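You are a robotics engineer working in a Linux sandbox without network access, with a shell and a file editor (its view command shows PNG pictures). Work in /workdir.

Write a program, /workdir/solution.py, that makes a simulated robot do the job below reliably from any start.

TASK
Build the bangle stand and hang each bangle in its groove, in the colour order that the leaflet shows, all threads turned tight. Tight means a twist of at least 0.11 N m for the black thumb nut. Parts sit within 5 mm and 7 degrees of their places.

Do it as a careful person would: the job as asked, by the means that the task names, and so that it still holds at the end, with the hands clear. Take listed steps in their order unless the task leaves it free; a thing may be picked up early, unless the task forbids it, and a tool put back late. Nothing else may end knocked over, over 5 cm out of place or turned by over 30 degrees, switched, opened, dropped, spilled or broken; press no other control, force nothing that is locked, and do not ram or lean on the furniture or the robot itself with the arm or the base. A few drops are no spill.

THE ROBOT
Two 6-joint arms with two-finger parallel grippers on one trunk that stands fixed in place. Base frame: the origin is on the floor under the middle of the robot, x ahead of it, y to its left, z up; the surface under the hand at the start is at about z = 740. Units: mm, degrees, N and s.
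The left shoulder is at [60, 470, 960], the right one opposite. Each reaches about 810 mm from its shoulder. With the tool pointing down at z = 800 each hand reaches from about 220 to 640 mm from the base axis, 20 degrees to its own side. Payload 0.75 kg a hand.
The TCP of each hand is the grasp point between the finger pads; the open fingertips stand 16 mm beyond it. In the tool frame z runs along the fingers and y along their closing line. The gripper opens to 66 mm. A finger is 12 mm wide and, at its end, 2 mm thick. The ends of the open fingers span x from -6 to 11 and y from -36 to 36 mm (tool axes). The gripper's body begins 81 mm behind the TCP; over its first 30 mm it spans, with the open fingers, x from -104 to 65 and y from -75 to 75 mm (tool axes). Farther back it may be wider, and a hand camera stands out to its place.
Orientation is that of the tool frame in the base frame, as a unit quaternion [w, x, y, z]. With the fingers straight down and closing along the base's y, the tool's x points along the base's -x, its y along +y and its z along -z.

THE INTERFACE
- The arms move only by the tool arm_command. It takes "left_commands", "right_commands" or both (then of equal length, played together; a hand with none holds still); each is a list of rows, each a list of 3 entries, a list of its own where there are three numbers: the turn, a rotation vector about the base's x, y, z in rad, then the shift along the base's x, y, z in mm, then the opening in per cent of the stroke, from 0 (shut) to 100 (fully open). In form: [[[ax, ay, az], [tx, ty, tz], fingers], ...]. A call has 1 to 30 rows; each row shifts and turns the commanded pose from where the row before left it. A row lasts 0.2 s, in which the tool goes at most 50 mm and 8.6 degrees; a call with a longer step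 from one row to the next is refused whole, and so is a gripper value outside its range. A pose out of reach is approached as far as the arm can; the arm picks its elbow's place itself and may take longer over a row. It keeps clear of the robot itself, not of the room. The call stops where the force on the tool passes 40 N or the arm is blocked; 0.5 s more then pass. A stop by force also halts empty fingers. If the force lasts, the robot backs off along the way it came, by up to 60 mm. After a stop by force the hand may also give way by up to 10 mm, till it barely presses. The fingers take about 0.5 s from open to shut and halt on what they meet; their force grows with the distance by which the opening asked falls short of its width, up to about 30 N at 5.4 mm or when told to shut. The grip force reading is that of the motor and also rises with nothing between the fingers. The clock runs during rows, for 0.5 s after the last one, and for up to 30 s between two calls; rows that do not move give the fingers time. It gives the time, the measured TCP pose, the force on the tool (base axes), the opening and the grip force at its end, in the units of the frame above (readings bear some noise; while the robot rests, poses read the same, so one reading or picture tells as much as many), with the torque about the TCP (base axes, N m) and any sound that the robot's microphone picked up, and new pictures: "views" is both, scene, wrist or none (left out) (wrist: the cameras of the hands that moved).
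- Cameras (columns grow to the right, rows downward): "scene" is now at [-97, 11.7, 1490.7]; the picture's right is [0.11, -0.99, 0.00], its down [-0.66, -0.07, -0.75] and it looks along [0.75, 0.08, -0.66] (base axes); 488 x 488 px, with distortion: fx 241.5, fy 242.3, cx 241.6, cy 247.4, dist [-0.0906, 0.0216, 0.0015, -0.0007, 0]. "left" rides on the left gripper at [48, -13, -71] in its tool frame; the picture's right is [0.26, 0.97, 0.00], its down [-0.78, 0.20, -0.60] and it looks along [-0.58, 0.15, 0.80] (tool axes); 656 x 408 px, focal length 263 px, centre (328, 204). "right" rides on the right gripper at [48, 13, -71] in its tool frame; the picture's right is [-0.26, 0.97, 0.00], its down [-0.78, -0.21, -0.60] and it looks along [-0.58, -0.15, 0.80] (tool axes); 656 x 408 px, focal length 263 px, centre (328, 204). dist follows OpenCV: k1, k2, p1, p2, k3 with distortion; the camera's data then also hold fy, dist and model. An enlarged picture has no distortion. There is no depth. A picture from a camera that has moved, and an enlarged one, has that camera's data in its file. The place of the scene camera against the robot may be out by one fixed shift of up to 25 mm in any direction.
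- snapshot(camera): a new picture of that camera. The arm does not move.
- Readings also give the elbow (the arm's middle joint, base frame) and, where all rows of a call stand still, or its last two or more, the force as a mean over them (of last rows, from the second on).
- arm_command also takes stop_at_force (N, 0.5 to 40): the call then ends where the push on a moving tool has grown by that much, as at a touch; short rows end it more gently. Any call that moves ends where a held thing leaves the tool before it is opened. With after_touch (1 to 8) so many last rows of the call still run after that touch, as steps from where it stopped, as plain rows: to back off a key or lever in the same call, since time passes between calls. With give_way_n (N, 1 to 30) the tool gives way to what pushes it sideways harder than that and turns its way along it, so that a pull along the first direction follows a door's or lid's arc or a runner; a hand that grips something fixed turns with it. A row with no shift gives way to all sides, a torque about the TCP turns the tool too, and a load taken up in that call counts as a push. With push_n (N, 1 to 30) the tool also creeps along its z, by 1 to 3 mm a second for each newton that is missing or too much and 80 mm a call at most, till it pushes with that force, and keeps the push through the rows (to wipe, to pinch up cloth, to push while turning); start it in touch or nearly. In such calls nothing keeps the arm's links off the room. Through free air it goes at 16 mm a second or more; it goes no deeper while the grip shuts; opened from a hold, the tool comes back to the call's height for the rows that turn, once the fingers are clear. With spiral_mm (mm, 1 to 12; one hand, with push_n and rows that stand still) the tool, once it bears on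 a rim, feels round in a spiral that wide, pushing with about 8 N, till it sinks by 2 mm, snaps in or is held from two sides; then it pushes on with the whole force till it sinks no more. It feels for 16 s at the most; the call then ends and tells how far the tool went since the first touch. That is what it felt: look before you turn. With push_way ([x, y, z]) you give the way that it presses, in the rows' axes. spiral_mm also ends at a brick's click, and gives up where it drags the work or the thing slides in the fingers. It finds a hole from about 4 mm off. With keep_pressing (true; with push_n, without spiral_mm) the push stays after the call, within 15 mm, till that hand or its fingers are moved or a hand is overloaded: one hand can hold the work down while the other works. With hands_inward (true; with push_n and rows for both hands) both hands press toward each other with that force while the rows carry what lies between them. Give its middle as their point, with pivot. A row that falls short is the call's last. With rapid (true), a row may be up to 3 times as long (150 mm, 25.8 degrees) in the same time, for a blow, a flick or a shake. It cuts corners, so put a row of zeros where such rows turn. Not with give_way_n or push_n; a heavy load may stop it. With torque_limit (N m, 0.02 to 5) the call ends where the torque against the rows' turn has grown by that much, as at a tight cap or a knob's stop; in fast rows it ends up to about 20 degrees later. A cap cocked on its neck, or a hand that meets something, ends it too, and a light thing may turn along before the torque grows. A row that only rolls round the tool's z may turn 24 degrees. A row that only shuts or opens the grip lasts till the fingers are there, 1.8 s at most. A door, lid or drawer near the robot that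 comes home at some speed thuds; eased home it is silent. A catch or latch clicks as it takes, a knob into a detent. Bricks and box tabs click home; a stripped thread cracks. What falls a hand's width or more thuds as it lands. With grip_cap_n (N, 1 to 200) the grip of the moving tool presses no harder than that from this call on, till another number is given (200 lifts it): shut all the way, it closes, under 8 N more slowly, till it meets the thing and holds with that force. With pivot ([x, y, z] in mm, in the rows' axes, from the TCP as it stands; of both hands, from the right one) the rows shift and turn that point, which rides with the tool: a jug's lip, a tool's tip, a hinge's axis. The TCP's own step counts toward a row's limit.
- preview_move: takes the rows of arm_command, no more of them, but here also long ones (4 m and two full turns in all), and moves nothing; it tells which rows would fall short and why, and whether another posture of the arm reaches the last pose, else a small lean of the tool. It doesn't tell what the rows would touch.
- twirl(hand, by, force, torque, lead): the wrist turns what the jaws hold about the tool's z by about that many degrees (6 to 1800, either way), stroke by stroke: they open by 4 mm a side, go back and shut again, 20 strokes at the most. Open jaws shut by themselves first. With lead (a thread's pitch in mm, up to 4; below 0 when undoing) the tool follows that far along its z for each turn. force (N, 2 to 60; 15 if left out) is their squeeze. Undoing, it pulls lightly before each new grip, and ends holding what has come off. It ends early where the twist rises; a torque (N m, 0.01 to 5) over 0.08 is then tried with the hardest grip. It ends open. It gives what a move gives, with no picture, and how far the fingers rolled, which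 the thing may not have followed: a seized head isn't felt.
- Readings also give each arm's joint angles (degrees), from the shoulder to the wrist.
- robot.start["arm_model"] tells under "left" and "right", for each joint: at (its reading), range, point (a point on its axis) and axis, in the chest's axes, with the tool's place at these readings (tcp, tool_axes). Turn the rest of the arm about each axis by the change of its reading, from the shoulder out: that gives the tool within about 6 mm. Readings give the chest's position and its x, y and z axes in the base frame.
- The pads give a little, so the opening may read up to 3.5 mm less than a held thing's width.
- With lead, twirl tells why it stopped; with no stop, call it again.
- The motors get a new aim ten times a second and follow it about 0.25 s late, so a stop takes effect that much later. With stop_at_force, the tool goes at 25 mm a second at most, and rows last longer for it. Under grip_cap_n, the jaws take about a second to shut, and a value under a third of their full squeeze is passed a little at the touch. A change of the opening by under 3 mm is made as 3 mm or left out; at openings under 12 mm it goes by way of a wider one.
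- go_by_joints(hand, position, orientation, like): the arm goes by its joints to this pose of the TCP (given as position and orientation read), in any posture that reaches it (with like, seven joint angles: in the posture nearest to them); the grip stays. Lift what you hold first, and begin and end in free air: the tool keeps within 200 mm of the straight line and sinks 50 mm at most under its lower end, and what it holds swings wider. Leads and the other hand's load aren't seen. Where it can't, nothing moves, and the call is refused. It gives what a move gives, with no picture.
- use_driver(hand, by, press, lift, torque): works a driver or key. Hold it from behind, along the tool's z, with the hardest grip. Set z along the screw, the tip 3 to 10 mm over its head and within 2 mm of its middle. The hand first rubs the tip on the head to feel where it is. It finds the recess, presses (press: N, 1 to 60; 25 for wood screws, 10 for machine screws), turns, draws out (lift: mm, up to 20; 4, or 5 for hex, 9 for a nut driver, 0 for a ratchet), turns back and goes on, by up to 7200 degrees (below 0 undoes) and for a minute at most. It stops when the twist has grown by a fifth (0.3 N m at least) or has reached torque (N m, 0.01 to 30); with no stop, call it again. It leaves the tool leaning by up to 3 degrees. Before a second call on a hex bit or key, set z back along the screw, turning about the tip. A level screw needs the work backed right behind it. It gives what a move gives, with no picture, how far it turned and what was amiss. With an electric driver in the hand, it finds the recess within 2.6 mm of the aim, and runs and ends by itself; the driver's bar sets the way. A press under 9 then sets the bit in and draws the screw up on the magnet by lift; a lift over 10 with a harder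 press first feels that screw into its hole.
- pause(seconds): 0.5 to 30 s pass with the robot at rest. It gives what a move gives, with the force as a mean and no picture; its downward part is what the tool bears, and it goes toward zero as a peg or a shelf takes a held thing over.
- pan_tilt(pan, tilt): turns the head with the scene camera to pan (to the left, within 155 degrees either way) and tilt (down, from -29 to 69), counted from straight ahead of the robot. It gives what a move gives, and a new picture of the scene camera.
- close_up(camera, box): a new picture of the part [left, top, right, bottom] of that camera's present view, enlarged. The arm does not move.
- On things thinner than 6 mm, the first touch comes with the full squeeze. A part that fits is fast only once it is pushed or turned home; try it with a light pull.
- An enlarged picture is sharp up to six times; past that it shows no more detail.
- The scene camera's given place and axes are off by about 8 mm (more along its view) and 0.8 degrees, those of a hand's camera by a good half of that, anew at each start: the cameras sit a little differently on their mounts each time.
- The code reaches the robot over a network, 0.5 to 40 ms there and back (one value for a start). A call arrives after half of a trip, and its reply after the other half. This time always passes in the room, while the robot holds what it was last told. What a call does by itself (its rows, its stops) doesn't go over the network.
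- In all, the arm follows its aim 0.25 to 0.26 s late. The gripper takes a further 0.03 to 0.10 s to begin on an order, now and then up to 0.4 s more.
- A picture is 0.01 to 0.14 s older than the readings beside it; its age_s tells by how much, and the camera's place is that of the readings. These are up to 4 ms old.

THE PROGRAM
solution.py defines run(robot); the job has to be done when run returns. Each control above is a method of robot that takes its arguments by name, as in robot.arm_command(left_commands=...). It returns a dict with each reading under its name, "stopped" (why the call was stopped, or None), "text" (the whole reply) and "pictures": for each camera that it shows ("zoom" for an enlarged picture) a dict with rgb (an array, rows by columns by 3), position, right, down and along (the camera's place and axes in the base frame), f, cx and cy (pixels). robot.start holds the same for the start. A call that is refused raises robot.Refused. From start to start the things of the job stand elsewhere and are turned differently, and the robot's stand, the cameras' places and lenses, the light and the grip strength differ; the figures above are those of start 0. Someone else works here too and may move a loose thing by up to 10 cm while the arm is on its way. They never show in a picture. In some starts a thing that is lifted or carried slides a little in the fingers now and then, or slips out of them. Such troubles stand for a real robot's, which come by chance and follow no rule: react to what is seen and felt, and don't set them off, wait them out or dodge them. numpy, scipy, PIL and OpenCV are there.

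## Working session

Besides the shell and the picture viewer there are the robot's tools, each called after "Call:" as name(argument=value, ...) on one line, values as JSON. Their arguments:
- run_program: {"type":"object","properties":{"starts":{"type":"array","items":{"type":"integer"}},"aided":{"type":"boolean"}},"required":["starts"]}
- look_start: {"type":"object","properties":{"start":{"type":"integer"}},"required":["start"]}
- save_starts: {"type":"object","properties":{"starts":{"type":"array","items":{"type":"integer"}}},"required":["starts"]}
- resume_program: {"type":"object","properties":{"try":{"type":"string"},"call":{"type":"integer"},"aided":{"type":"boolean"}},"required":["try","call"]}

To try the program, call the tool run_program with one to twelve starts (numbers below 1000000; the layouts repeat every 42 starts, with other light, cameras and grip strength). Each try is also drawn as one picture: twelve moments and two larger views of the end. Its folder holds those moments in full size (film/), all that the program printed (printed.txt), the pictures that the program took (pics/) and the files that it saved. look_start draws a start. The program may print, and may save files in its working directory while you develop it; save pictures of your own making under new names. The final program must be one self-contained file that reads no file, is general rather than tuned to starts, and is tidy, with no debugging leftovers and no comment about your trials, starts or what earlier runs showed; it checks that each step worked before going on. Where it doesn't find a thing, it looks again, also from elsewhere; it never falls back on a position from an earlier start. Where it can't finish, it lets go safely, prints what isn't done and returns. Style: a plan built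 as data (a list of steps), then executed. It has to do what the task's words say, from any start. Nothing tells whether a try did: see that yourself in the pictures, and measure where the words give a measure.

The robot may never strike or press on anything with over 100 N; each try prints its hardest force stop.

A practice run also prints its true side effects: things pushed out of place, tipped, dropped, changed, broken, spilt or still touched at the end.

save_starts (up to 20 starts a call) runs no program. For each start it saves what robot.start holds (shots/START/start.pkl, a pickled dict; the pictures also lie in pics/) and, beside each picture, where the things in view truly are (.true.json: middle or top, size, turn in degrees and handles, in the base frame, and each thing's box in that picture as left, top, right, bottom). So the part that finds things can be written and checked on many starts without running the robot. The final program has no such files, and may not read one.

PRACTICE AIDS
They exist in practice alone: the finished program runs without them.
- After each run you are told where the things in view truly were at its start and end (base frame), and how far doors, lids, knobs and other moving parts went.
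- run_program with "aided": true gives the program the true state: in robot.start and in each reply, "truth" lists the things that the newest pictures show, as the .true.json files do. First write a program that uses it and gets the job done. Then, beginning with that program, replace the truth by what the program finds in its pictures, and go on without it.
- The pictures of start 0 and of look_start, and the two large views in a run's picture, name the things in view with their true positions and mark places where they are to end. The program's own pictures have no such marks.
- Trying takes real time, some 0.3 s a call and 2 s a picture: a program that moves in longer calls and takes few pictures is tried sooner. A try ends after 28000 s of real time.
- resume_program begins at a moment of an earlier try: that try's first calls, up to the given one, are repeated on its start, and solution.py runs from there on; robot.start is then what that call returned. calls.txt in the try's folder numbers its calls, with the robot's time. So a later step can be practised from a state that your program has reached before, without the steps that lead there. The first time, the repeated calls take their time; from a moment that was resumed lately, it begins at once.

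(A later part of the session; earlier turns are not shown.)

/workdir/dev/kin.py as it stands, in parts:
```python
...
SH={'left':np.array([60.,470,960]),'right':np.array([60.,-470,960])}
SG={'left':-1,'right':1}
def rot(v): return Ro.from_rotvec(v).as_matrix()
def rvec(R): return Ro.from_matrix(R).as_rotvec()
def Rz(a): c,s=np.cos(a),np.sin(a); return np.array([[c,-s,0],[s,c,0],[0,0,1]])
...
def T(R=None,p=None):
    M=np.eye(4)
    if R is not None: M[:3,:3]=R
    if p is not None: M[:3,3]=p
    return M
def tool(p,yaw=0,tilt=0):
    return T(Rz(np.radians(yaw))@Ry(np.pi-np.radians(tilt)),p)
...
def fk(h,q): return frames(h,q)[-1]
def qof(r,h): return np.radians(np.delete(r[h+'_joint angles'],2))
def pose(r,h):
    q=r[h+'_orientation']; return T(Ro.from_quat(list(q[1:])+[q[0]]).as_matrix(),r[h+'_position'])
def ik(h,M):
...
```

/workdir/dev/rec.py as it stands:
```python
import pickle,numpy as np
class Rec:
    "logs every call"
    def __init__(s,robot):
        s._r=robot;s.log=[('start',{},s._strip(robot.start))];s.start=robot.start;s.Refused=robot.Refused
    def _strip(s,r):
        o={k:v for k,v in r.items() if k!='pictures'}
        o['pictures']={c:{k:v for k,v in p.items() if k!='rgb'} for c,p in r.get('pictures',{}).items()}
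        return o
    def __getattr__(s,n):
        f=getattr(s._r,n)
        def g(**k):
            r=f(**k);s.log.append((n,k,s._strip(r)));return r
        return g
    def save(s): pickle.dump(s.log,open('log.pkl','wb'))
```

View /tmp/m.png

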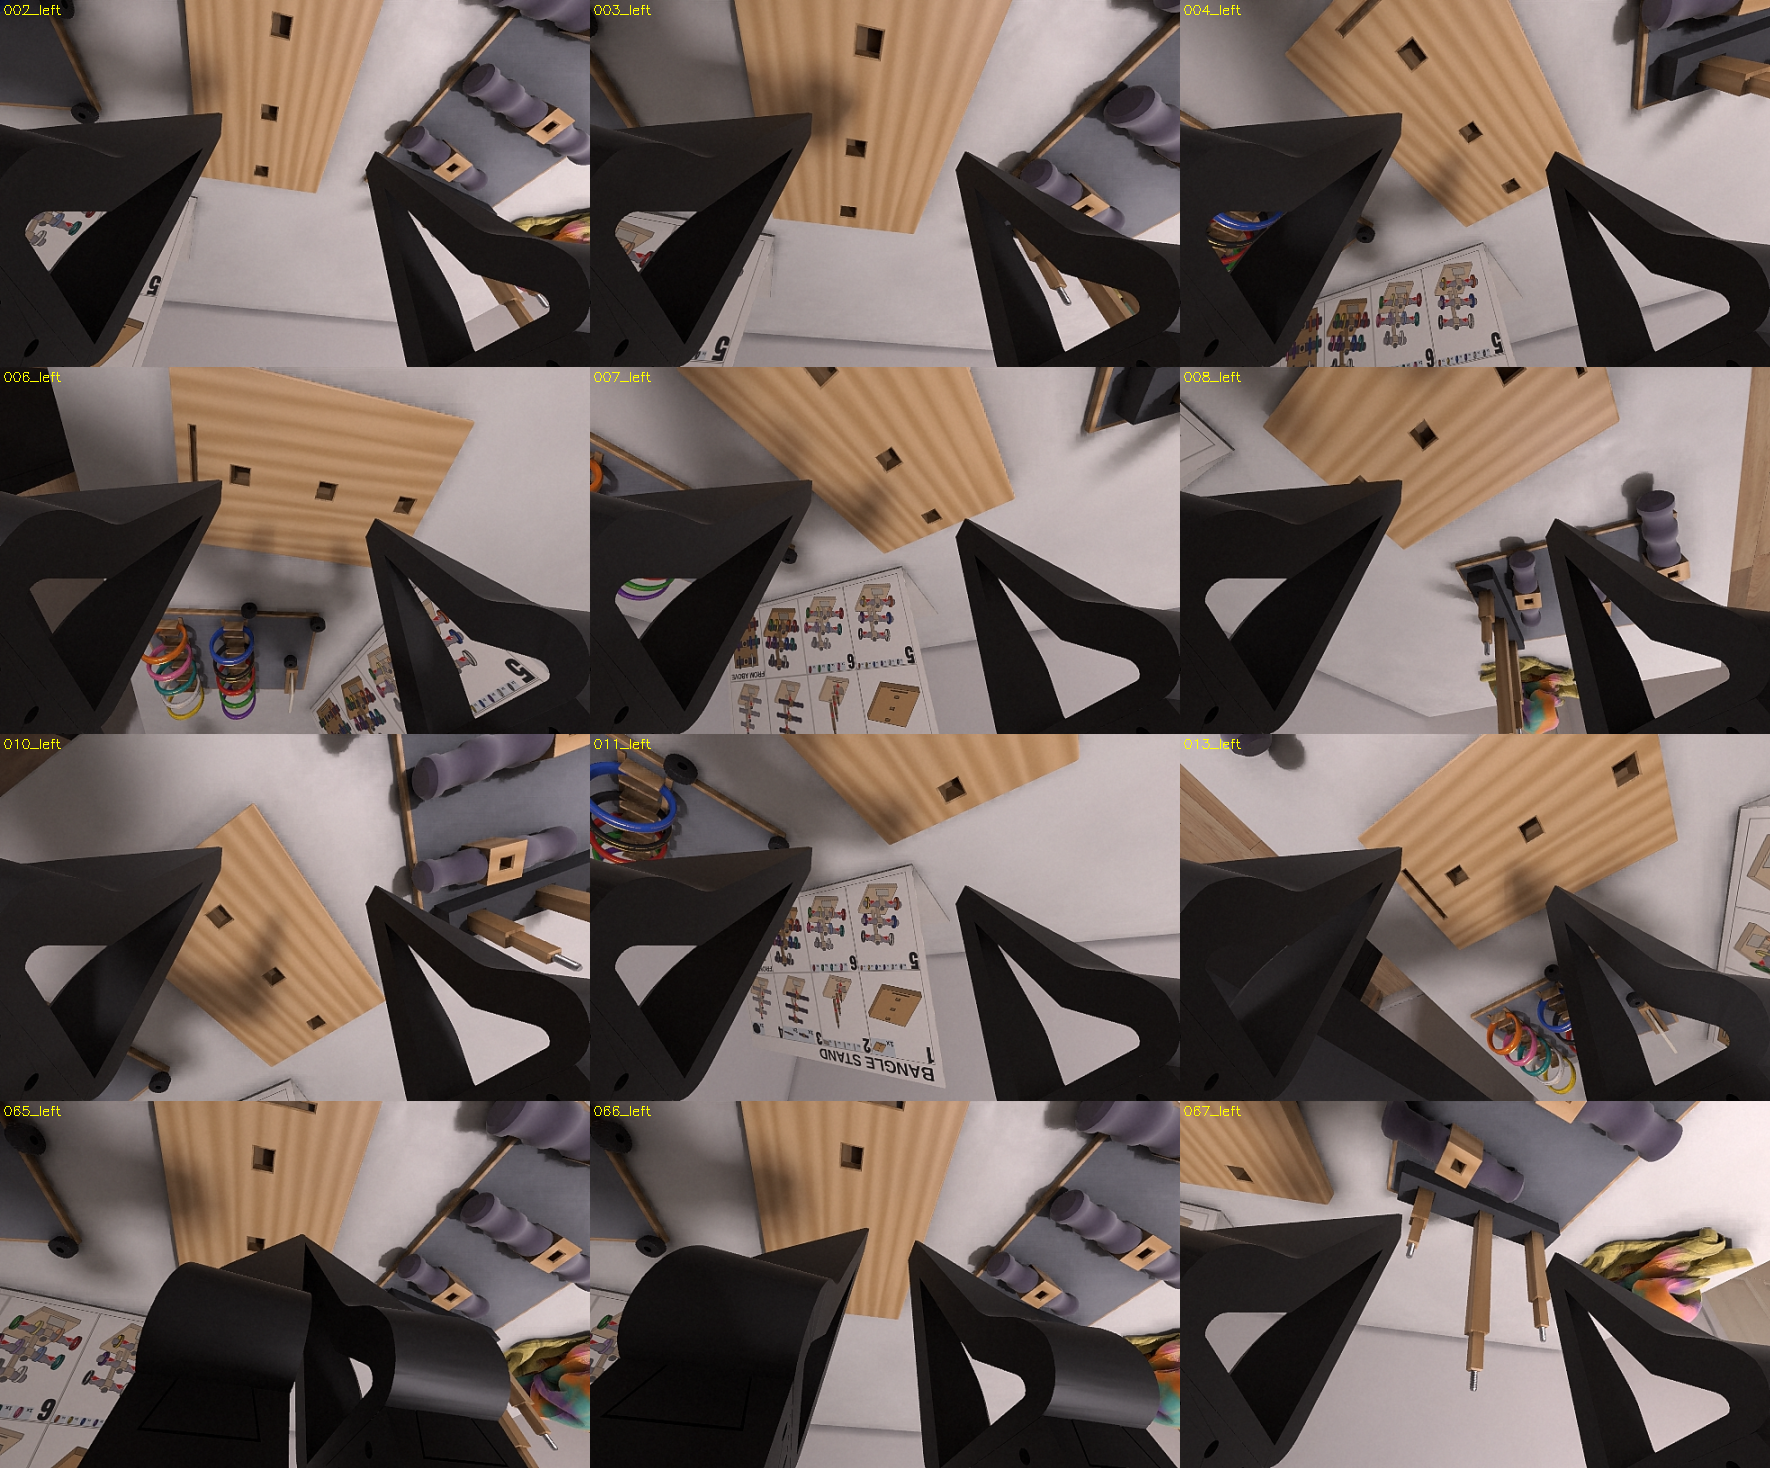

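View /tmp/m2.png

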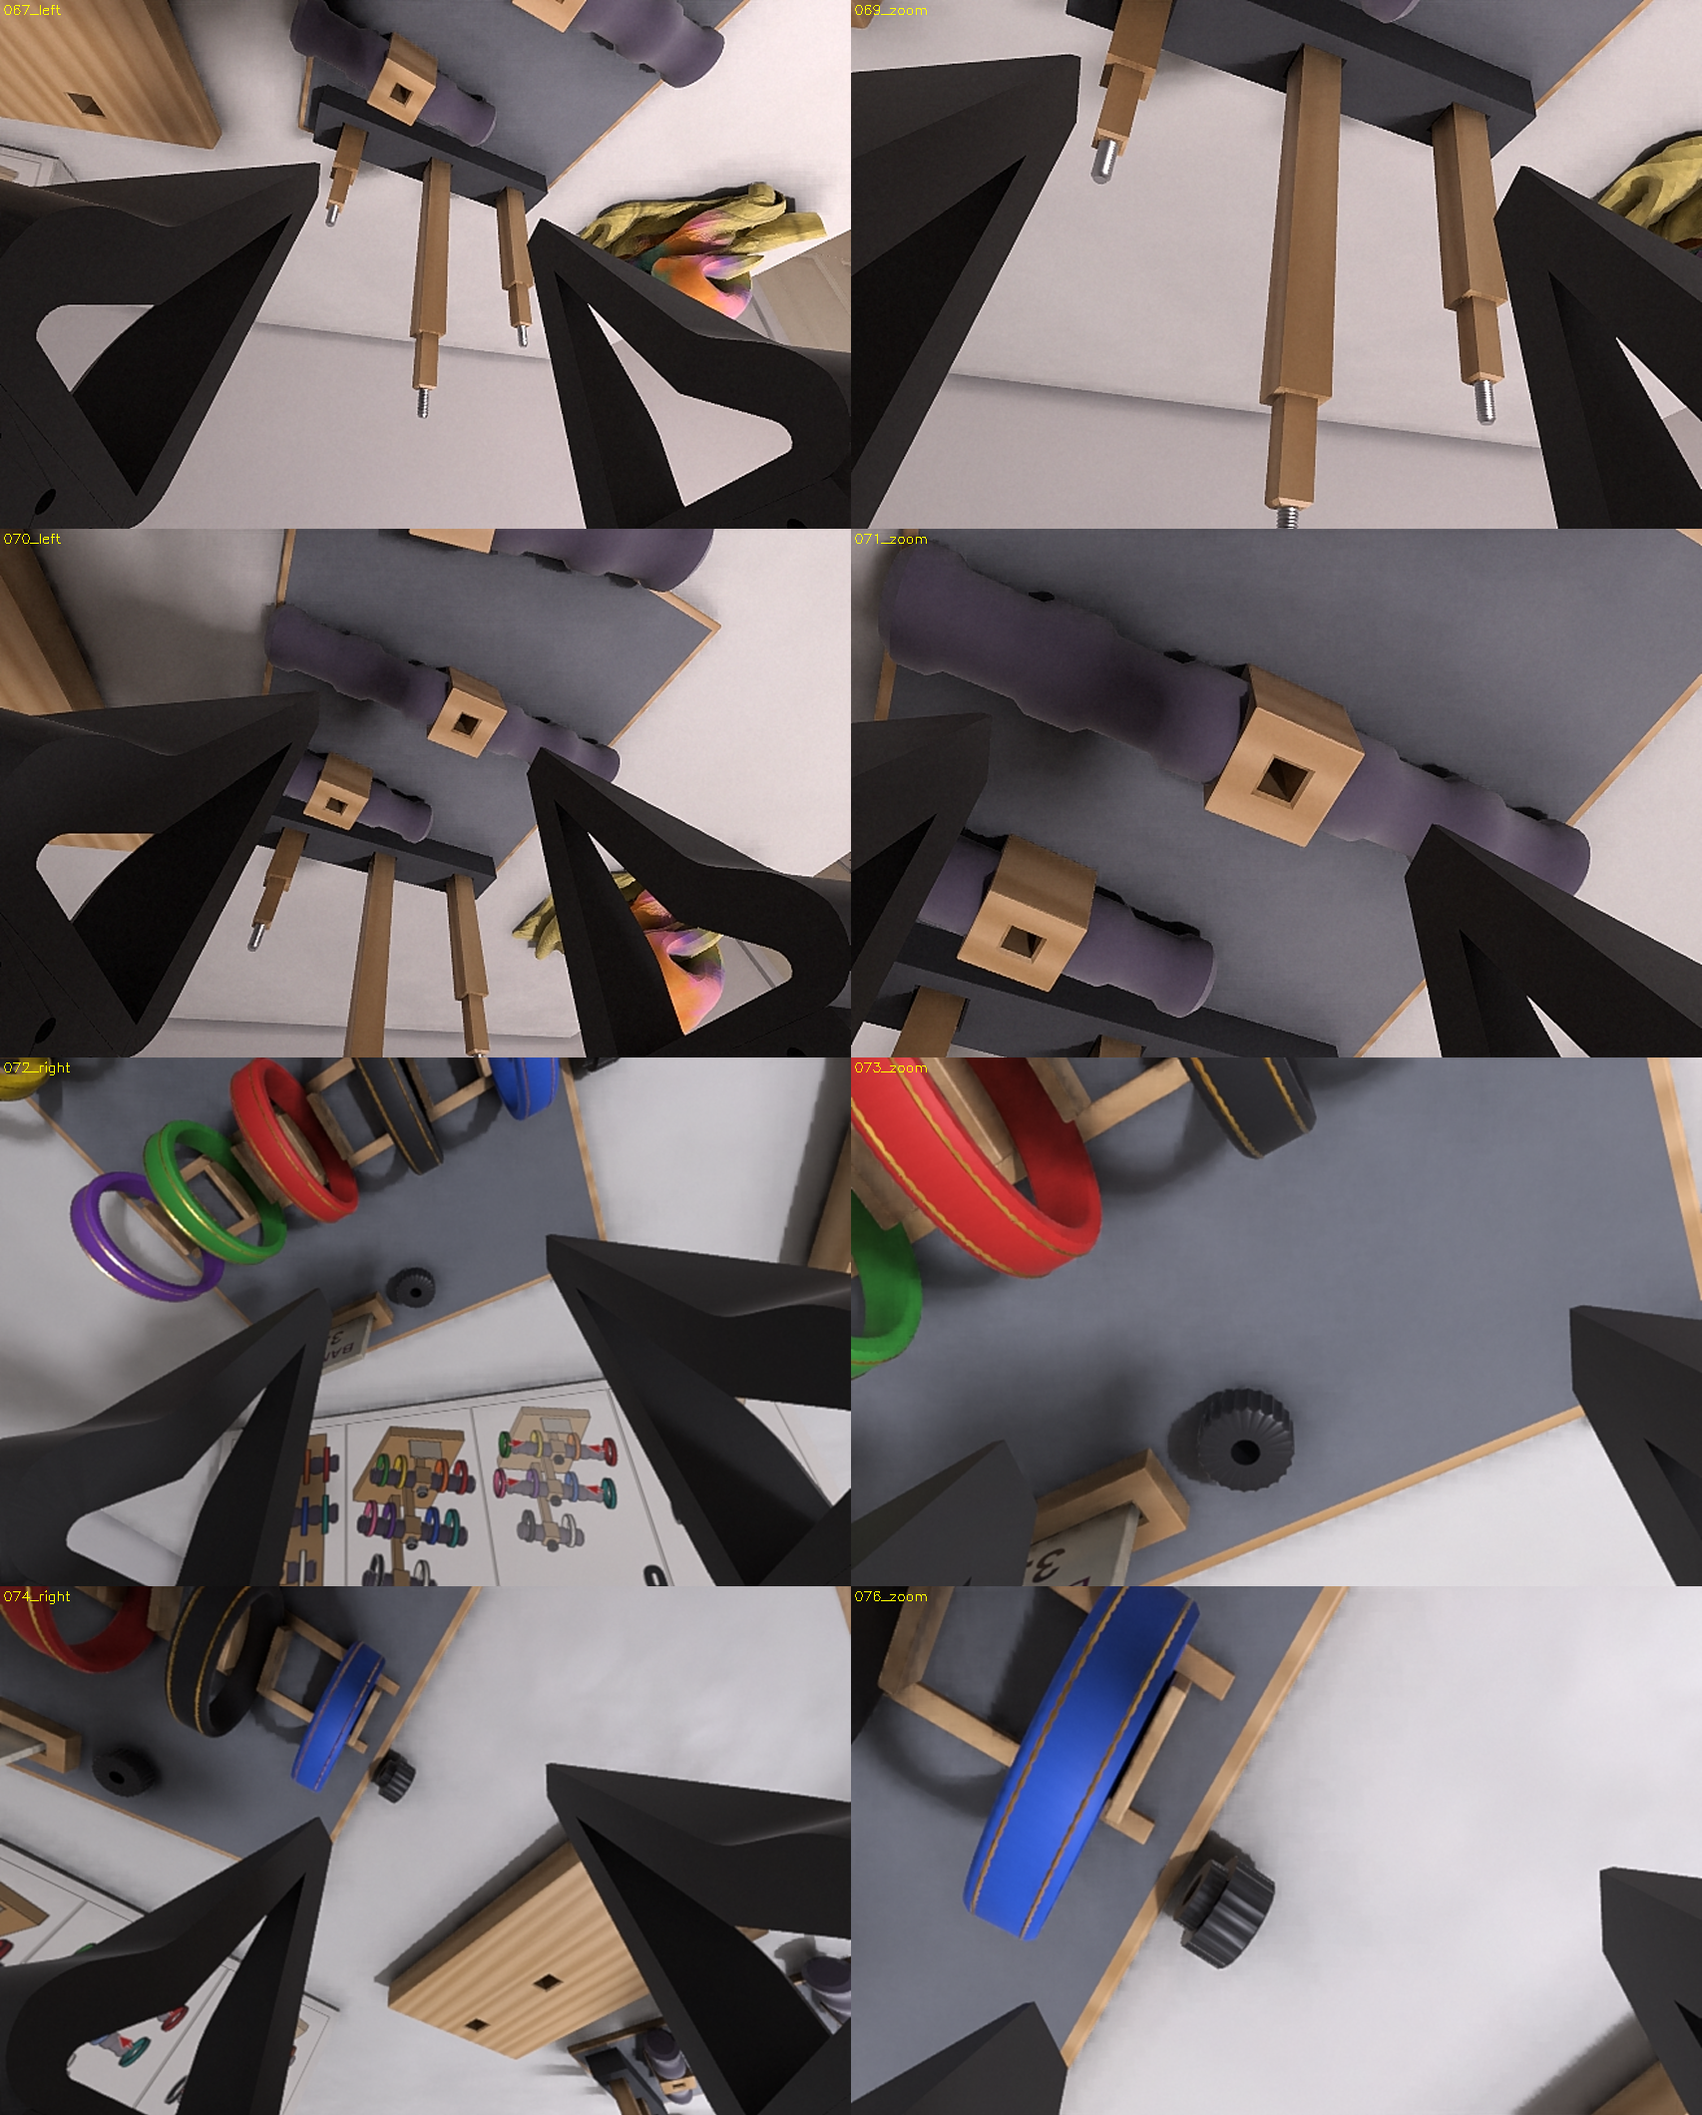

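```bash
cd /workdir; cat > /tmp/j.py <<'E'
import sys; sys.path.insert(0,'/workdir/dev')
from kin import *
import pickle
np.set_printoptions(precision=2,suppress=True,linewidth=170)
L=pickle.load(open('runs/007_start0/log.pkl','rb'))
cmd={h:pose(L[0][2],h) for h in SH}
prev={h:qof(L[0][2],h) for h in SH}
for i,(n,k,r) in enumerate(L):
    if n!='arm_command': continue
    for h in SH:
        if h+'_commands' in k:
            for w,d,g in k[h+'_commands']:
                cmd[h]=T(rot(w)@cmd[h][:3,:3],cmd[h][:3,3]+d)
            qc=ik(h,cmd[h]);q=qof(r,h)
            print(i,h[0],'cmd-q',np.degrees(qc-q),'moved',np.degrees(q-prev[h]));prev[h]=q
E
python3 /tmp/j.py | sed -n '1,40p;54,60p'
```

```text
1 r cmd-q [-0.59  0.14 -0.   -0.   -0.33 -0.69] moved [ -2.4 -13.2  27.    0.  -14.8  -2.1]
2 l cmd-q [-0.1   1.06 -0.95 -0.2   0.39 -0.3 ] moved [ -8.    8.7   5.8   0.1 -16.4  -7.6]
3 l cmd-q [-0.1   1.22 -1.26 -0.3   0.75 -0.1 ] moved [  0.    3.8   7.2   0.1 -11.2  -0.2]
4 l cmd-q [-0.05  0.17 -0.85 -1.1  -0.22  0.15] moved [ -2.4   0.1  -6.7   0.8   8.2 -47.6]
5 l cmd-q [ 0.25 -0.33  0.65 -1.3  -2.02  0.35] moved [ -0.3   0.5  -1.5   0.2   1.8 -45.2]
6 l cmd-q [ 0.59 -1.11  0.32 -1.36 -0.69  1.37] moved [ -0.6  -9.   18.5   0.9 -24.7  43.3]
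7 l cmd-q [-0.55  0.87 -1.65  0.8   0.48 -0.15] moved [  1.4   7.8 -16.2  -3.   22.2  92.2]
8 l cmd-q [ 0.79 -0.57 -0.27 -1.21 -0.16  0.23] moved [  0.2  -0.9   8.1   1.8   8.5 -88.8]
9 l cmd-q [ 0.32 -0.32  0.1  -2.23 -1.24  2.05] moved [ -4.7  -4.3   6.7   6.2 -46.7 -10.2]
10 l cmd-q [ 0.55 -0.83  1.55 -1.1  -3.22  0.35] moved [  3.4   6.9 -18.   -6.1  41.9 -81.5]
11 l cmd-q [ 0.33 -0.35 -0.77 -0.4   0.42  0.63] moved [  3.4  -6.4  12.6  -0.7  -8.  137.9]
12 l cmd-q [ 0.25 -0.21 -1.   -0.4   0.51  0.55] moved [0. 0. 0. 0. 0. 0.]
13 l cmd-q [ 0.16 -0.08 -1.23 -0.4   0.61  0.46] moved [0. 0. 0. 0. 0. 0.]
14 l cmd-q [ 0.08  0.06 -1.47 -0.4   0.51  0.38] moved [0.  0.  0.  0.  0.2 0. ]
15 l cmd-q [-0.   0.2 -1.6 -0.4  0.6  0.3] moved [ 0.   0.  -0.1  0.   0.   0. ]
16 l cmd-q [-0.09  0.34 -1.64 -0.4   0.5   0.21] moved [ 0.   0.  -0.2  0.   0.2  0. ]
17 l cmd-q [-0.17  0.48 -1.48 -0.4   0.4   0.13] moved [ 0.   0.  -0.4  0.   0.2  0. ]
18 l cmd-q [-0.09  0.34 -1.24 -0.4   0.3   0.21] moved [0. 0. 0. 0. 0. 0.]
19 l cmd-q [-0.   0.2 -1.  -0.4  0.2  0.3] moved [0. 0. 0. 0. 0. 0.]
20 l cmd-q [ 0.08  0.06 -0.77 -0.4   0.21  0.38] moved [ 0.   0.   0.   0.  -0.1  0. ]
21 l cmd-q [ 0.16 -0.08 -0.63 -0.4   0.21  0.46] moved [ 0.   0.   0.1  0.  -0.1  0. ]
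22 l cmd-q [ 0.25 -0.11 -0.7  -0.4   0.31  0.55] moved [ 0.  -0.1  0.3  0.  -0.2  0. ]
23 l cmd-q [ 0.33 -0.25 -0.67 -0.4   0.22  0.63] moved [0.  0.  0.2 0.  0.  0. ]
24 l cmd-q [ 0.41 -0.19 -0.93 -0.3   0.42  0.71] moved [ 0.  -0.2  0.5 -0.1 -0.3  0. ]
25 l cmd-q [ 0.5  -0.22 -0.8  -0.3   0.33  0.8 ] moved [ 0.  -0.1  0.1  0.   0.   0. ]
26 l cmd-q [ 0.42 -0.26 -0.87 -0.3   0.43  0.62] moved [ 0.  -0.1  0.3  0.  -0.2  0.1]
27 l cmd-q [ 0.34 -0.4  -0.63 -0.3   0.33  0.54] moved [0. 0. 0. 0. 0. 0.]
28 l cmd-q [ 0.25 -0.44 -0.49 -0.3   0.23  0.45] moved [ 0.  -0.1  0.1  0.   0.   0. ]
29 l cmd-q [ 0.17 -0.48 -0.36 -0.3   0.14  0.37] moved [ 0.  -0.1  0.1  0.   0.   0. ]
30 l cmd-q [ 0.09 -0.41 -0.43 -0.3   0.14  0.29] moved [ 0.  -0.2  0.3  0.  -0.1  0. ]
31 l cmd-q [ 0.   -0.35 -0.5  -0.3   0.15  0.2 ] moved [ 0.  -0.2  0.3  0.  -0.1  0. ]
32 l cmd-q [ 0.09 -0.21 -0.73 -0.3   0.24  0.29] moved [0. 0. 0. 0. 0. 0.]
33 l cmd-q [ 0.17 -0.08 -0.96 -0.3   0.34  0.37] moved [0. 0. 0. 0. 0. 0.]
34 l cmd-q [ 0.25  0.06 -1.19 -0.3   0.43  0.45] moved [0. 0. 0. 0. 0. 0.]
35 l cmd-q [ 0.24  0.2  -1.43 -0.3   0.23  0.54] moved [0.1 0.  0.  0.  0.3 0. ]
36 l cmd-q [ 0.32  0.44 -1.67 -0.3   0.33  0.62] moved [ 0.  -0.1  0.   0.   0.   0. ]
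37 l cmd-q [ 0.4   0.58 -1.6  -0.3   0.43  0.6 ] moved [ 0.   0.  -0.3  0.   0.   0.1]
38 l cmd-q [ 0.28  0.72 -1.84 -0.3   0.52  0.58] moved [0.2 0.  0.  0.  0.  0.1]
39 l cmd-q [ 0.36  0.86 -1.98 -0.3   0.62  0.66] moved [ 0.   0.  -0.1  0.   0.   0. ]
40 l cmd-q [ 0.36  0.8  -1.88 -0.3   0.48  0.56] moved [ 0.   0.  -0.2  0.   0.3  0.1]
54 l cmd-q [-0.07  0.75 -0.97 -0.4   0.42  0.13] moved [0.  0.  0.1 0.1 0.2 0. ]
55 l cmd-q [-0.07  0.75 -0.97  0.    0.42  0.13] moved [ 0.   0.   0.  -0.4  0.   0. ]
56 l cmd-q [ 0.31  0.48  0.19 -1.46 -0.96  1.46] moved [-22.9 -28.   39.7 -10.2 -29.1 -16.4]
58 l cmd-q [-0.03  1.73 -0.07 -1.1  -0.55  0.77] moved [ -4.    5.7   2.   11.3   8.8 -11.1]
60 r cmd-q [ 0.27 -0.04 -1.02  0.1   0.66  0.17] moved [  7.   41.9 -41.8  -0.1   0.1   7. ]
62 r cmd-q [ 0.52  0.2  -0.87 -0.6  -0.03  0.32] moved [ 11.9   0.6   0.4   0.7  -0.7 -48. ]
```

```bash
cd /workdir; cat > dev/io_.py <<'E'
import json,pickle,glob,os,numpy as np,cv2
def loadpic(f):
    p=json.load(open(f[:-4]+'.json'))
    p={k:(np.array(v) if isinstance(v,list) else v) for k,v in p.items()}
    p['rgb']=cv2.imread(f)[...,::-1].copy();p['file']=f
    return p
def loadrun(d):
    L=pickle.load(open(d+'/log.pkl','rb'))
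    files=sorted(glob.glob(d+'/pics/*.png'),key=lambda f:int(os.path.basename(f).split('_')[0]))
    by={}
    for f in files: by.setdefault(f[:-4].split('_')[-1],[]).append(f)
    for n,k,r in L:
        for c,p in r['pictures'].items():
            if by.get(c): p['file']=by[c].pop(0)
    return L
def rgb(p):
    if 'rgb' not in p: p['rgb']=cv2.imread(p['file'])[...,::-1].copy()
    return p
E
cat > /tmp/f.py <<'E'
import sys; sys.path.insert(0,'/workdir/dev')
from io_ import *
p=loadpic('runs/004_start0/pics/006_zoom.png')
im=p['rgb'].astype(np.float32)
w=(im[...,0]-im[...,2])/(im.sum(2)+20)
# top face corners by line fits
C=np.array([[187,84],[394,94],[386,381],[133,364]],float)
g=cv2.GaussianBlur(im.mean(2),(0,0),0.7)
from scipy.ndimage import map_coordinates as mc
lines=[]
for i in range(4):
    a,b=C[i],C[(i+1)%4];t=(b-a)/np.linalg.norm(b-a);n=np.array([-t[1],t[0]])
    P=a+(b-a)*np.linspace(.05,.95,60)[:,None];o=np.arange(-5,5.01,.1)
    Q=P[:,None]+o[None,:,None]*n
    f=g if i==2 else cv2.GaussianBlur(w,(0,0),.7)
    v=np.abs(np.gradient(cv2.GaussianBlur(mc(f,[Q[...,1],Q[...,0]],order=3),(9,1),3),axis=1))
    E=P+o[v.argmax(1)][:,None]*n
    l=cv2.fitLine(E.astype(np.float32),cv2.DIST_HUBER,0,.01,.01).ravel()
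    lines.append(np.cross([l[2],l[3],1],[l[2]+l[0],l[3]+l[1],1]))
C=np.array([np.cross(lines[i-1],lines[i]) for i in range(4)]);C=C[:,:2]/C[:,2:];print(C)
s=5
H=cv2.getPerspectiveTransform(C.astype(np.float32),np.float32([[0,0],[160,0],[160,240],[0,240]])*s+50)
r=cv2.warpPerspective(p['rgb'],H,(900,1300),flags=cv2.INTER_CUBIC)
gr=r.mean(2)
m=(cv2.GaussianBlur(gr,(0,0),1)<115).astype(np.uint8);m[:70]=0;m[-70:]=0;m[:,:70]=0;m[:,-70:]=0
n,l,st,_=cv2.connectedComponentsWithStats(m)
for x,y,w_,h,a in st[1:]:
    if a>300: print('x',(x-.5-450)/s,(x+w_-.5-450)/s,'y',-(y-.5-650)/s,-(y+h-.5-650)/s)
cv2.imwrite('/tmp/m.png',np.vstack([r[y-70:y+70,250:650] for y in [160,560,950,1150]])[...,::-1].repeat(2,0).repeat(2,1))
E
python3 /tmp/f.py
```

```text
[[186.15638972  83.37074788]
 [394.87432106  93.98171342]
 [386.71156011 380.86072066]
 [131.89307229 365.49791354]]
x -10.1 7.9 y 105.3 86.5
x -9.7 7.9 y 24.9 6.3
x -9.9 7.9 y -55.7 -74.3
x -35.1 75.9 y -61.3 -115.9
x -16.5 -11.5 y -109.7 -115.9
```

View /tmp/m.png

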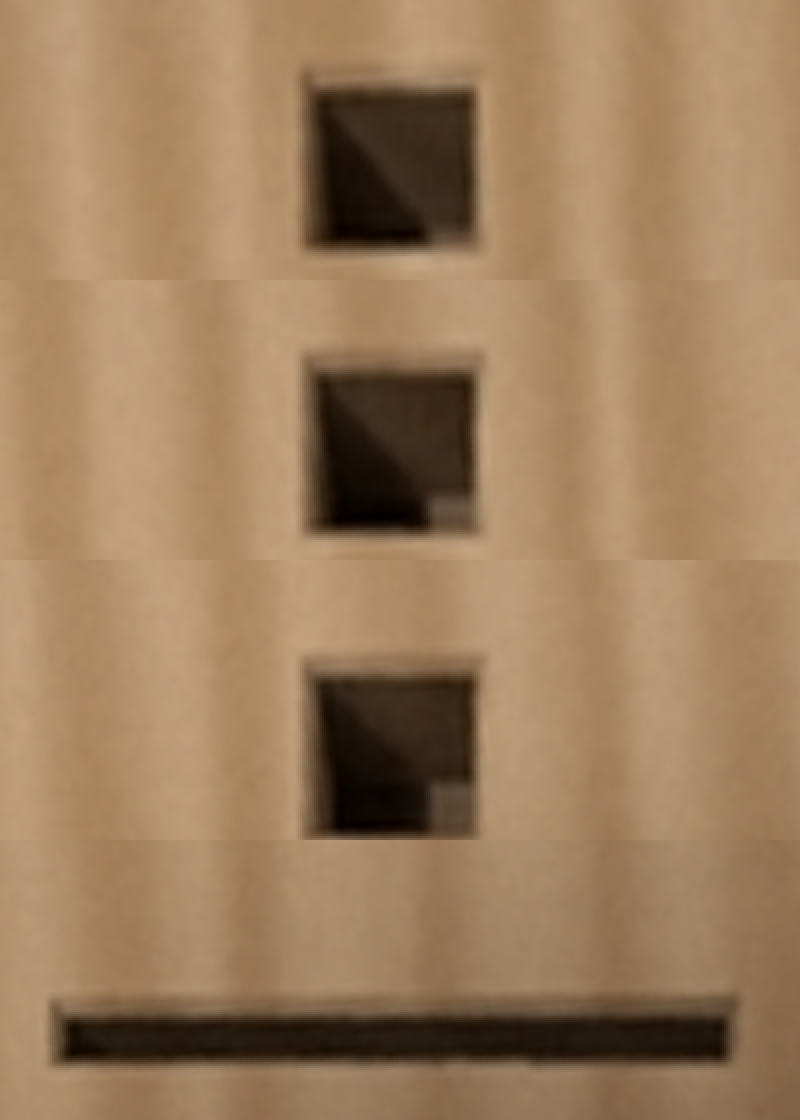

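```bash
cd /workdir; cat > dev/vis.py <<'E'
import numpy as np, cv2
from kin import T, rot, rvec
def inv(M):
    R=M[:3,:3].T; return T(R,-R@M[:3,3])
def put(M,P): return np.asarray(P,float)@M[:3,:3].T+M[:3,3]
def unit(v):
    v=np.asarray(v,float); return v/np.maximum(np.linalg.norm(v,axis=-1,keepdims=True),1e-12)
def campose(p):
    A=np.array([p['right'],p['down'],p['along']]).T;u,_,vt=np.linalg.svd(A)
    return T(u@vt,p['position'])
class View:
    def __init__(s,p,pose=None,white=None):
        s.f=p['f'];s.c=np.array([p['cx']-.5,p['cy']-.5]);s.pose=campose(p) if pose is None else pose
        s.raw=p['rgb'];im=p['rgb'].astype(np.float32);s.h,s.w=im.shape[:2]
        if white is None:
            px=im[::4,::4].reshape(-1,3);L=px.mean(1);sat=np.ptp(px,axis=1)/(L+1)
            k=(L>90)&(px.max(1)<250)&(sat<.25)
            white=np.median(px[k]/L[k,None],axis=0) if k.sum()>100 else np.ones(3)
        s.white=white;s.im=cv2.GaussianBlur(im/white.astype(np.float32),(0,0),.7)
    def project(s,X):
        Y=put(inv(s.pose),X);return s.c+s.f*Y[...,:2]/np.maximum(Y[...,2:],1e-3)
    def ray(s,uv):
        uv=np.asarray(uv,float);d=np.concatenate([(uv-s.c)/s.f,np.ones(uv.shape[:-1]+(1,))],-1);return d@s.pose[:3,:3].T
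    def ground(s,uv,z):
        d=s.ray(uv);return s.pose[:3,3]+d*((z-s.pose[2,3])/d[...,2:])
    def at(s,uv):
        sh=uv.shape[:-1];u=uv.reshape(sh[0],-1,2).astype(np.float32)
        return cv2.remap(s.im,u[...,0],u[...,1],cv2.INTER_LINEAR,borderMode=cv2.BORDER_REPLICATE).reshape(sh+(3,))
def woodness(c): return c[...,0]-c[...,2]
def box_edges(lo,hi,step):
    lo=np.array(lo,float);hi=np.array(hi,float);out=[];I=np.eye(3)
    for a in range(3):
        b,c=(a+1)%3,(a+2)%3;n=max(2,int((hi[a]-lo[a])/step))
        for sb in(0,1):
            for sc in(0,1):
                P=np.zeros((n,3));P[:,a]=lo[a]+(np.arange(n)+.5)/n*(hi[a]-lo[a]);P[:,b]=(lo,hi)[sb][b];P[:,c]=(lo,hi)[sc][c]
                out.append(np.hstack([P,np.tile(np.r_[I[a],I[b]*(2*sb-1),I[c]*(2*sc-1)],(n,1))]))
    return np.vstack(out)
def rect_marks(c,w,h,step):
    out=[]
    for a,l,o in((0,w,h),(1,h,w)):
        n=max(1,int(l/step));I=np.eye(3)
        for sg in(-1,1):
            P=np.array(c,float)+I[a]*((np.arange(n)+.5)/n-.5)[:,None]*l*.8+I[1-a]*sg*o/2
            out.append(np.hstack([P,np.tile(np.r_[I[a],-sg*I[1-a]],(n,1))]))
    return np.vstack(out)
def foot_samples(eye,holes=(-64,16,96),hs=18.2):
    E=box_edges([-120,-80,-24],[120,80,0],4)
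    v=unit(eye-E[:,:3]);a=(v*E[:,6:9]).sum(1);b=(v*E[:,9:12]).sum(1)
    vis=(np.maximum(a,b)>.05);kind=np.where(np.minimum(a,b)>0,1,0)
    vis&=~((kind==1)&(np.minimum(a,b)<.1))
    S=np.hstack([E[:,:6],E[:,6:9]+E[:,9:12],kind[:,None]])[vis]
    H=np.vstack([rect_marks([x,0,-.6],hs,hs,3.5) for x in holes])
    return np.vstack([S,np.hstack([H,np.full((len(H),1),2)])])
def find_edges(v,X,D,O,kind,r):
    uv=v.project(X);t=unit(v.project(X+D*.1)-uv);n=np.stack([-t[:,1],t[:,0]],1)
    n*=np.where(((v.project(X+O*.1)-uv)*n).sum(1)<0,-1,1)[:,None]
    st=.5 if r<=6 else 1.;o=np.arange(-r-4,r+4.01,st)
    Q=uv[:,None,None]+o[None,:,None,None]*n[:,None,None]+np.array([-1.5,0,1.5])[None,None,:,None]*t[:,None,None]
    C=v.at(Q).mean(2);L=C.mean(2);W=woodness(C);k=int(1/st);m=int(3/st)
    def sh(A,d): return np.roll(A,-d,axis=1)
    woody=W/(L+15)>.2
    gW=sh(W,-k)-sh(W,k);gL=sh(L,-k)-sh(L,k)
    S=np.where(kind[:,None]==0,gW,np.where(kind[:,None]==1,np.abs(gL)*.5,gL*.5))
    ok=np.where(kind[:,None]==0,sh(woody,-m)&(sh(W,m)<.5*sh(W,-m)),np.where(kind[:,None]==1,sh(woody,-m)&sh(woody,m),sh(woody,-m)&(sh(L,m)<.75*sh(L,-m))))
    peak=(S>=sh(S,1))&(S>sh(S,-1))&(S>4)&ok&(np.abs(o)<=r)
    sc=np.where(peak,np.minimum(S,25)*np.exp(-.5*(o/r)**2),0);j=sc.argmax(1);i=np.arange(len(j))
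    a,b,c=S[i,j-1],S[i,j],S[i,np.minimum(j+1,len(o)-1)]
    off=o[j]+st*np.clip(.5*(a-c)/np.minimum(a-2*b+c,-1e-6),-1,1)
    e=uv+off[:,None]*n
    good=(sc[i,j]>0)&(e[:,0]>3)&(e[:,0]<v.w-4)&(e[:,1]>3)&(e[:,1]<v.h-4)
    return e,n,good
def fit(samples,pose,views,sig,about=None,radii=(30,16,8,4,3),dbg=None):
    "sig: prior sd (3 rad,3 mm) about point"
    about=pose[:3,3].copy() if about is None else about
    Pi=np.diag(1/np.asarray(sig,float)**2);D=np.eye(4)
    for r in radii:
        obs=[]
        for v in views:
            M=D@pose;S=samples(put(inv(M),v.pose[:3,3]));X=put(M,S[:,:3]);uv=v.project(X)
            k=(put(inv(v.pose),X)[:,2]>20)&(uv[:,0]>-r)&(uv[:,0]<v.w+r)&(uv[:,1]>-r)&(uv[:,1]<v.h+r)
            S=S[k];X=X[k]
            if not len(S): continue
            e,n,g=find_edges(v,X,S[:,3:6]@M[:3,:3].T,S[:,6:9]@M[:3,:3].T,S[:,9],r)
            obs.append((v,S[g],e[g],n[g]))
        for it in range(6):
            M=D@pose;c=put(D,about);x=np.r_[rvec(D[:3,:3]),c-about];H=Pi.copy();b=-Pi@x;res=[]
            for v,S,e,n in obs:
                X=put(M,S[:,:3]);Y=put(inv(v.pose),X);d=((e-v.project(X))*n).sum(1)
                G=np.c_[n*v.f/Y[:,2:],-(n*Y[:,:2]).sum(1)*v.f/Y[:,2]**2]@v.pose[:3,:3].T
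                J=np.c_[np.cross(X-c,G),G];s=max(.4,r*.5*.65**it)
                w=1/(1+(d/s)**2)**2/max(1.,s)**2*np.where(S[:,9]==2,.3,1)
                H+=J.T@(J*w[:,None]);b+=J.T@(w*d);res.append(d)
            dx=np.linalg.solve(H,b);R=rot(dx[:3]);D=T(R,c+dx[3:]-R@c)@D
    res=np.concatenate(res)
    if dbg is not None: dbg+=obs
    return D@pose,H-Pi,res
def draw(v,samples,pose,obs=(),sc=1):
    im=cv2.resize(v.raw[...,::-1],None,fx=sc,fy=sc,interpolation=cv2.INTER_CUBIC)
    S=samples(put(inv(pose),v.pose[:3,3]));X=put(pose,S[:,:3]);k=put(inv(v.pose),X)[:,2]>10
    for u in (v.project(X[k])+.5)*sc-.5:
        if np.abs(u).max()<5000: cv2.circle(im,(int(round(u[0]*8)),int(round(u[1]*8))),6,(0,0,255),-1,cv2.LINE_AA,3)
    for vv,S,e,n in obs:
        if vv is v:
            for u in (e+.5)*sc-.5: cv2.circle(im,(int(round(u[0]*8)),int(round(u[1]*8))),6,(0,255,0),-1,cv2.LINE_AA,3)
    return im
def montage(ims,n,out='/tmp/m.png'):
    H=max(i.shape[0] for i in ims);W=max(i.shape[1] for i in ims);o=np.zeros(((len(ims)+n-1)//n*H,n*W,3),np.uint8)
    for k,i in enumerate(ims): o[k//n*H:k//n*H+i.shape[0],k%n*W:k%n*W+i.shape[1]]=i
    cv2.imwrite(out,o)
E
cat > /tmp/t.py <<'E'
import sys; sys.path.insert(0,'/workdir/dev')
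from io_ import *; from vis import *; from kin import *
np.set_printoptions(precision=2,suppress=True,linewidth=170)
F=T(Rz(np.radians(3)),[459,92,764])
L=loadrun('runs/007_start0');ims=[]
v=View(loadpic('runs/004_start0/pics/006_zoom.png'));o=[]
M,H,res=fit(foot_samples,F,[v],[.02]*3+[30]*3,about=v.pose[:3,3],radii=(60,30,16,8,4,3),dbg=o);print(M[:3,3],np.degrees(rvec(M[:3,:3])),len(res),np.median(np.abs(res)))
for i,(n,k,r) in enumerate(L):
    p=r['pictures'].get('left')
    if p is None or i>55: continue
    v=View(rgb(p));o=[]
    M,H,res=fit(foot_samples,F,[v],[.06]*3+[15]*3,about=v.pose[:3,3],dbg=o)
    C=F@inv(M)@v.pose; Tt=pose(r,'left'); Tr=C@inv(v.pose)@Tt
    print(i,np.degrees(qof(r,'left')).round(0),'dp',Tr[:3,3]-Tt[:3,3],'dR base',np.degrees(rvec(Tr[:3,:3]@Tt[:3,:3].T)),'tool',np.degrees(rvec(Tt[:3,:3].T@Tr[:3,:3])),len(res),np.median(np.abs(res)).round(2))
    ims.append(draw(v,foot_samples,M,o))
montage(ims[:6],3)
E
python3 /tmp/t.py
```

```text
[439.72 109.59 745.81] [0.68 1.14 2.86] 285 0.1443055711483028
0 [53. 23. 62.  0. 96. 53.] dp [-6.34 -3.78  7.62] dR base [ 1.36 -4.04  0.33] tool [-1.37 -4.03 -0.42] 269 0.16
2 [45. 32. 68.  0. 80. 45.] dp [-1.47 -5.76  7.64] dR base [ 2.03 -2.99 -0.62] tool [-2.01 -3.    0.65] 180 0.08
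3 [45. 36. 75.  0. 69. 45.] dp [-2.13 -6.85  6.97] dR base [ 1.9  -2.84 -1.36] tool [-1.88 -2.83  1.4 ] 177 0.07
4 [43. 36. 68.  1. 77. -2.] dp [-2.78 -4.47  6.49] dR base [ 1.98 -3.13 -0.98] tool [-3.63 -0.8   0.94] 194 0.08
5 [ 42.  36.  66.   1.  79. -48.] dp [-3.25 -4.21  6.19] dR base [ 2.19 -3.36 -0.88] tool [-3.37  2.21  0.79] 204 0.06
6 [42. 27. 85.  2. 54. -4.] dp [-5.24 -5.96  6.54] dR base [ 1.82 -2.81 -1.54] tool [-2.82 -0.67  2.28] 178 0.08
7 [43. 35. 69. -1. 76. 88.] dp [-1.92 -5.63  6.81] dR base [ 1.92 -3.25 -1.13] tool [ 0.92 -3.67  1.09] 144 0.1
8 [43. 34. 77.  1. 85. -1.] dp [ 0.3  -2.76  6.27] dR base [ 1.87 -3.   -1.87] tool [-3.81 -0.83  0.87] 156 0.08
9 [ 39.  30.  84.   7.  38. -11.] dp [-5.32 -3.38  6.99] dR base [ 0.75 -1.43 -2.52] tool [-0.14 -0.4   2.96] 96 0.06
10 [ 42.  37.  66.   1.  80. -93.] dp [-1.8  -3.27  6.57] dR base [ 2.12 -3.24 -0.93] tool [-0.81  3.82  0.78] 201 0.08
54 [46. 29. 78.  0. 72. 46.] dp [-1.94 -1.32  5.99] dR base [ 0.37 -3.12 -1.24] tool [-0.38 -3.11  1.26] 106 0.07
55 [46. 29. 78.  0. 72. 46.] dp [-1.83 -4.33  6.93] dR base [ 1.32 -3.09 -1.2 ] tool [-1.32 -3.08  1.22] 127 0.08
```

View /tmp/m.png

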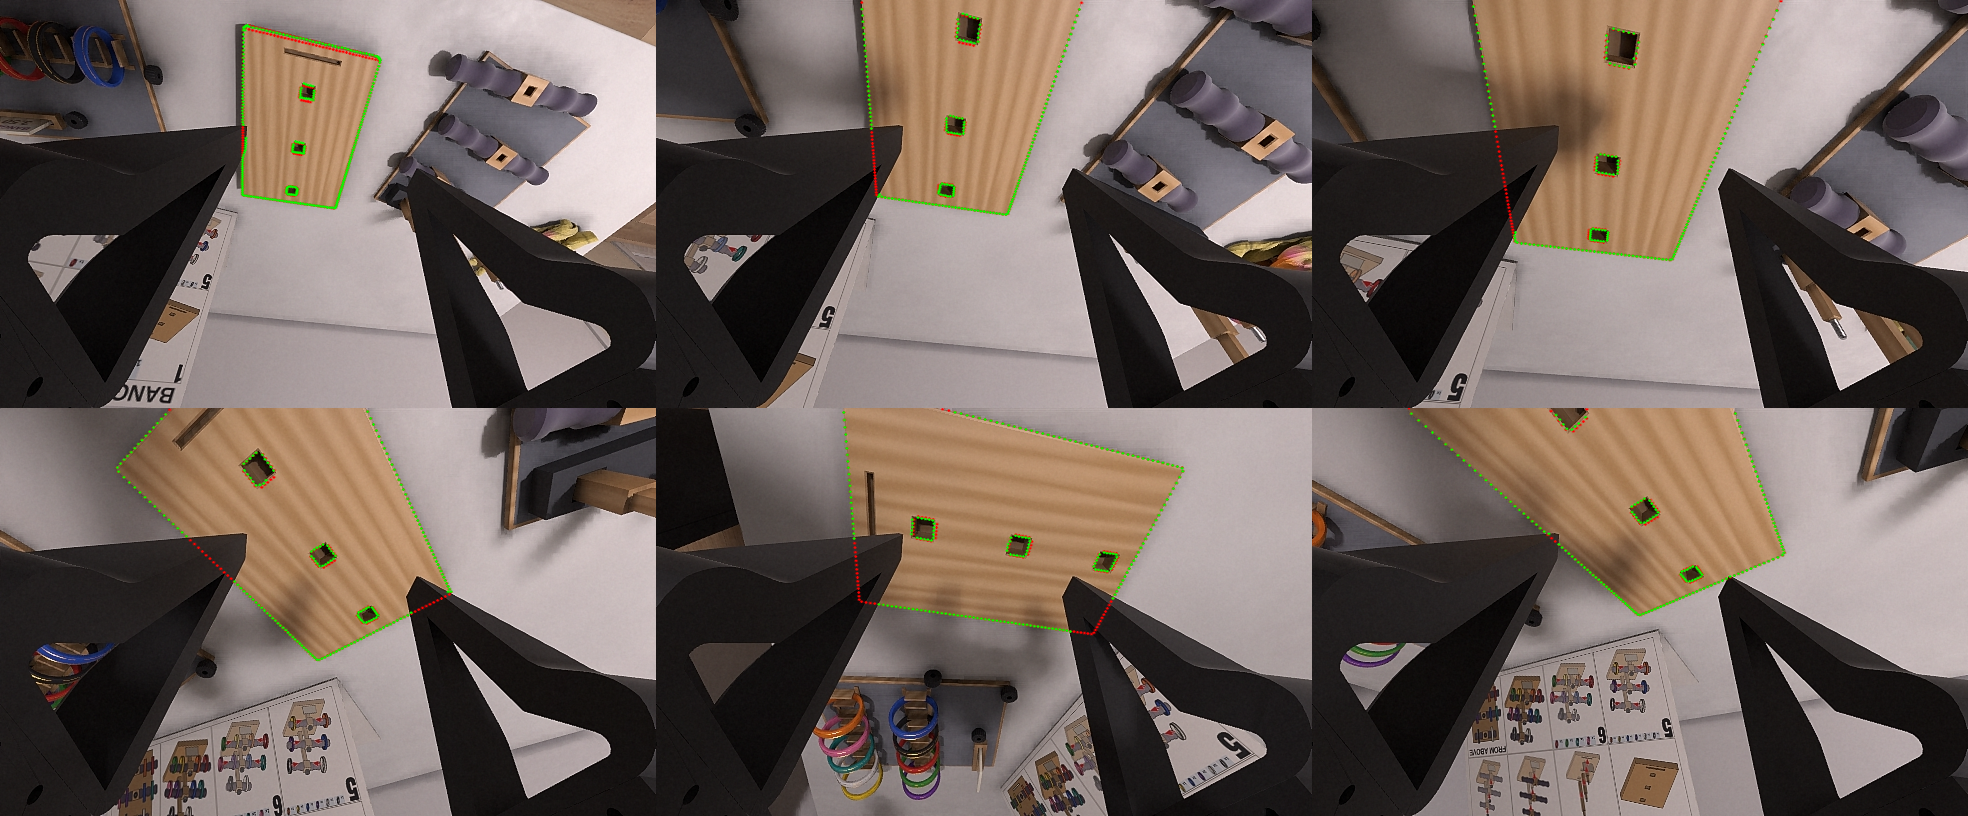

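```bash
cd /workdir; cat > solution.py <<'E'
import sys; sys.path.insert(0,'/workdir/dev')
from kin import *
from rec import Rec
np.set_printoptions(precision=1,suppress=True,linewidth=150)
def run(robot):
    rb=Rec(robot)
    try: main(rb)
    finally: rb.save()
def main(rb):
    cmd={}
    F=np.array([t['centre'] for t in rb.start['truth'] if 'foot' in t['name']][0])
    def jump(h,M):
        q=Ro.from_matrix(M[:3,:3]).as_quat()
        r=rb.go_by_joints(hand=h,position=list(M[:3,3]),orientation=[q[3],q[0],q[1],q[2]]);cmd[h]=M;rb.log[-1][1]['cmd']=M
        print(h,'jump',np.degrees(ik(h,M)-qof(r,h)).round(2),r['t'],r['stopped'])
    def go(h,M,g=100,step=30,hold=1,**k):
        d=M[:3,3]-cmd[h][:3,3];w=rvec(M[:3,:3]@cmd[h][:3,:3].T)
        n=max(1,int(np.ceil(max(np.linalg.norm(d)/step,np.linalg.norm(w)/0.12))))
        rows=[[list(w/n),list(d/n),g]]*n+[[[0,0,0],[0,0,0],g]]*hold
        r=rb.arm_command(**{h+'_commands':rows},**k);cmd[h]=M;rb.log[-1][1]['cmd']=M
        if r['stopped']: print(r['stopped'],r[h+'_contact_force'])
        return r
    rng=np.random.default_rng(1)
    for h in SH: jump(h,tool([300,-300*SG[h],1050]))
    for h in SH:
        n=0
        while n<30:
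            az=SG[h]*45+rng.uniform(-80,80);tilt=rng.uniform(-25,40);z=rng.uniform(900,1020)
            el=np.radians(tilt+rng.uniform(12,24));d=(z+70-764)*np.tan(el)-48*np.cos(np.radians(tilt))-71*np.sin(np.radians(tilt))
            p=[F[0]-d*np.cos(np.radians(az)),F[1]-d*np.sin(np.radians(az)),z]
            M=tool(p,az,tilt);q=ik(h,M)
            if q is None or q[2]<np.radians(40) or q[4]<.45 or q[4]>1.8 or abs(q[5])>2.6 or p[0]<220 or (p[1]>F[1]+120 and z<1000) or p[1]*SG[h]>100: continue
            go(h,M,views='wrist');n+=1
            if n in(10,20):
                for a in list(np.arange(.25,2.1,.25))+list(np.arange(1.75,-2.1,-.25))+list(np.arange(-1.75,.1,.25)):
                    go(h,fk(h,q+np.radians(a)*np.array([.6,-.7,.7,1,1,1])),hold=0,views='wrist' if n==10 else 'none');rb.log[-1][1]['ramp']=n
        go(h,tool([300,-300*SG[h],1050]))
E
```

```text
(no output)
```

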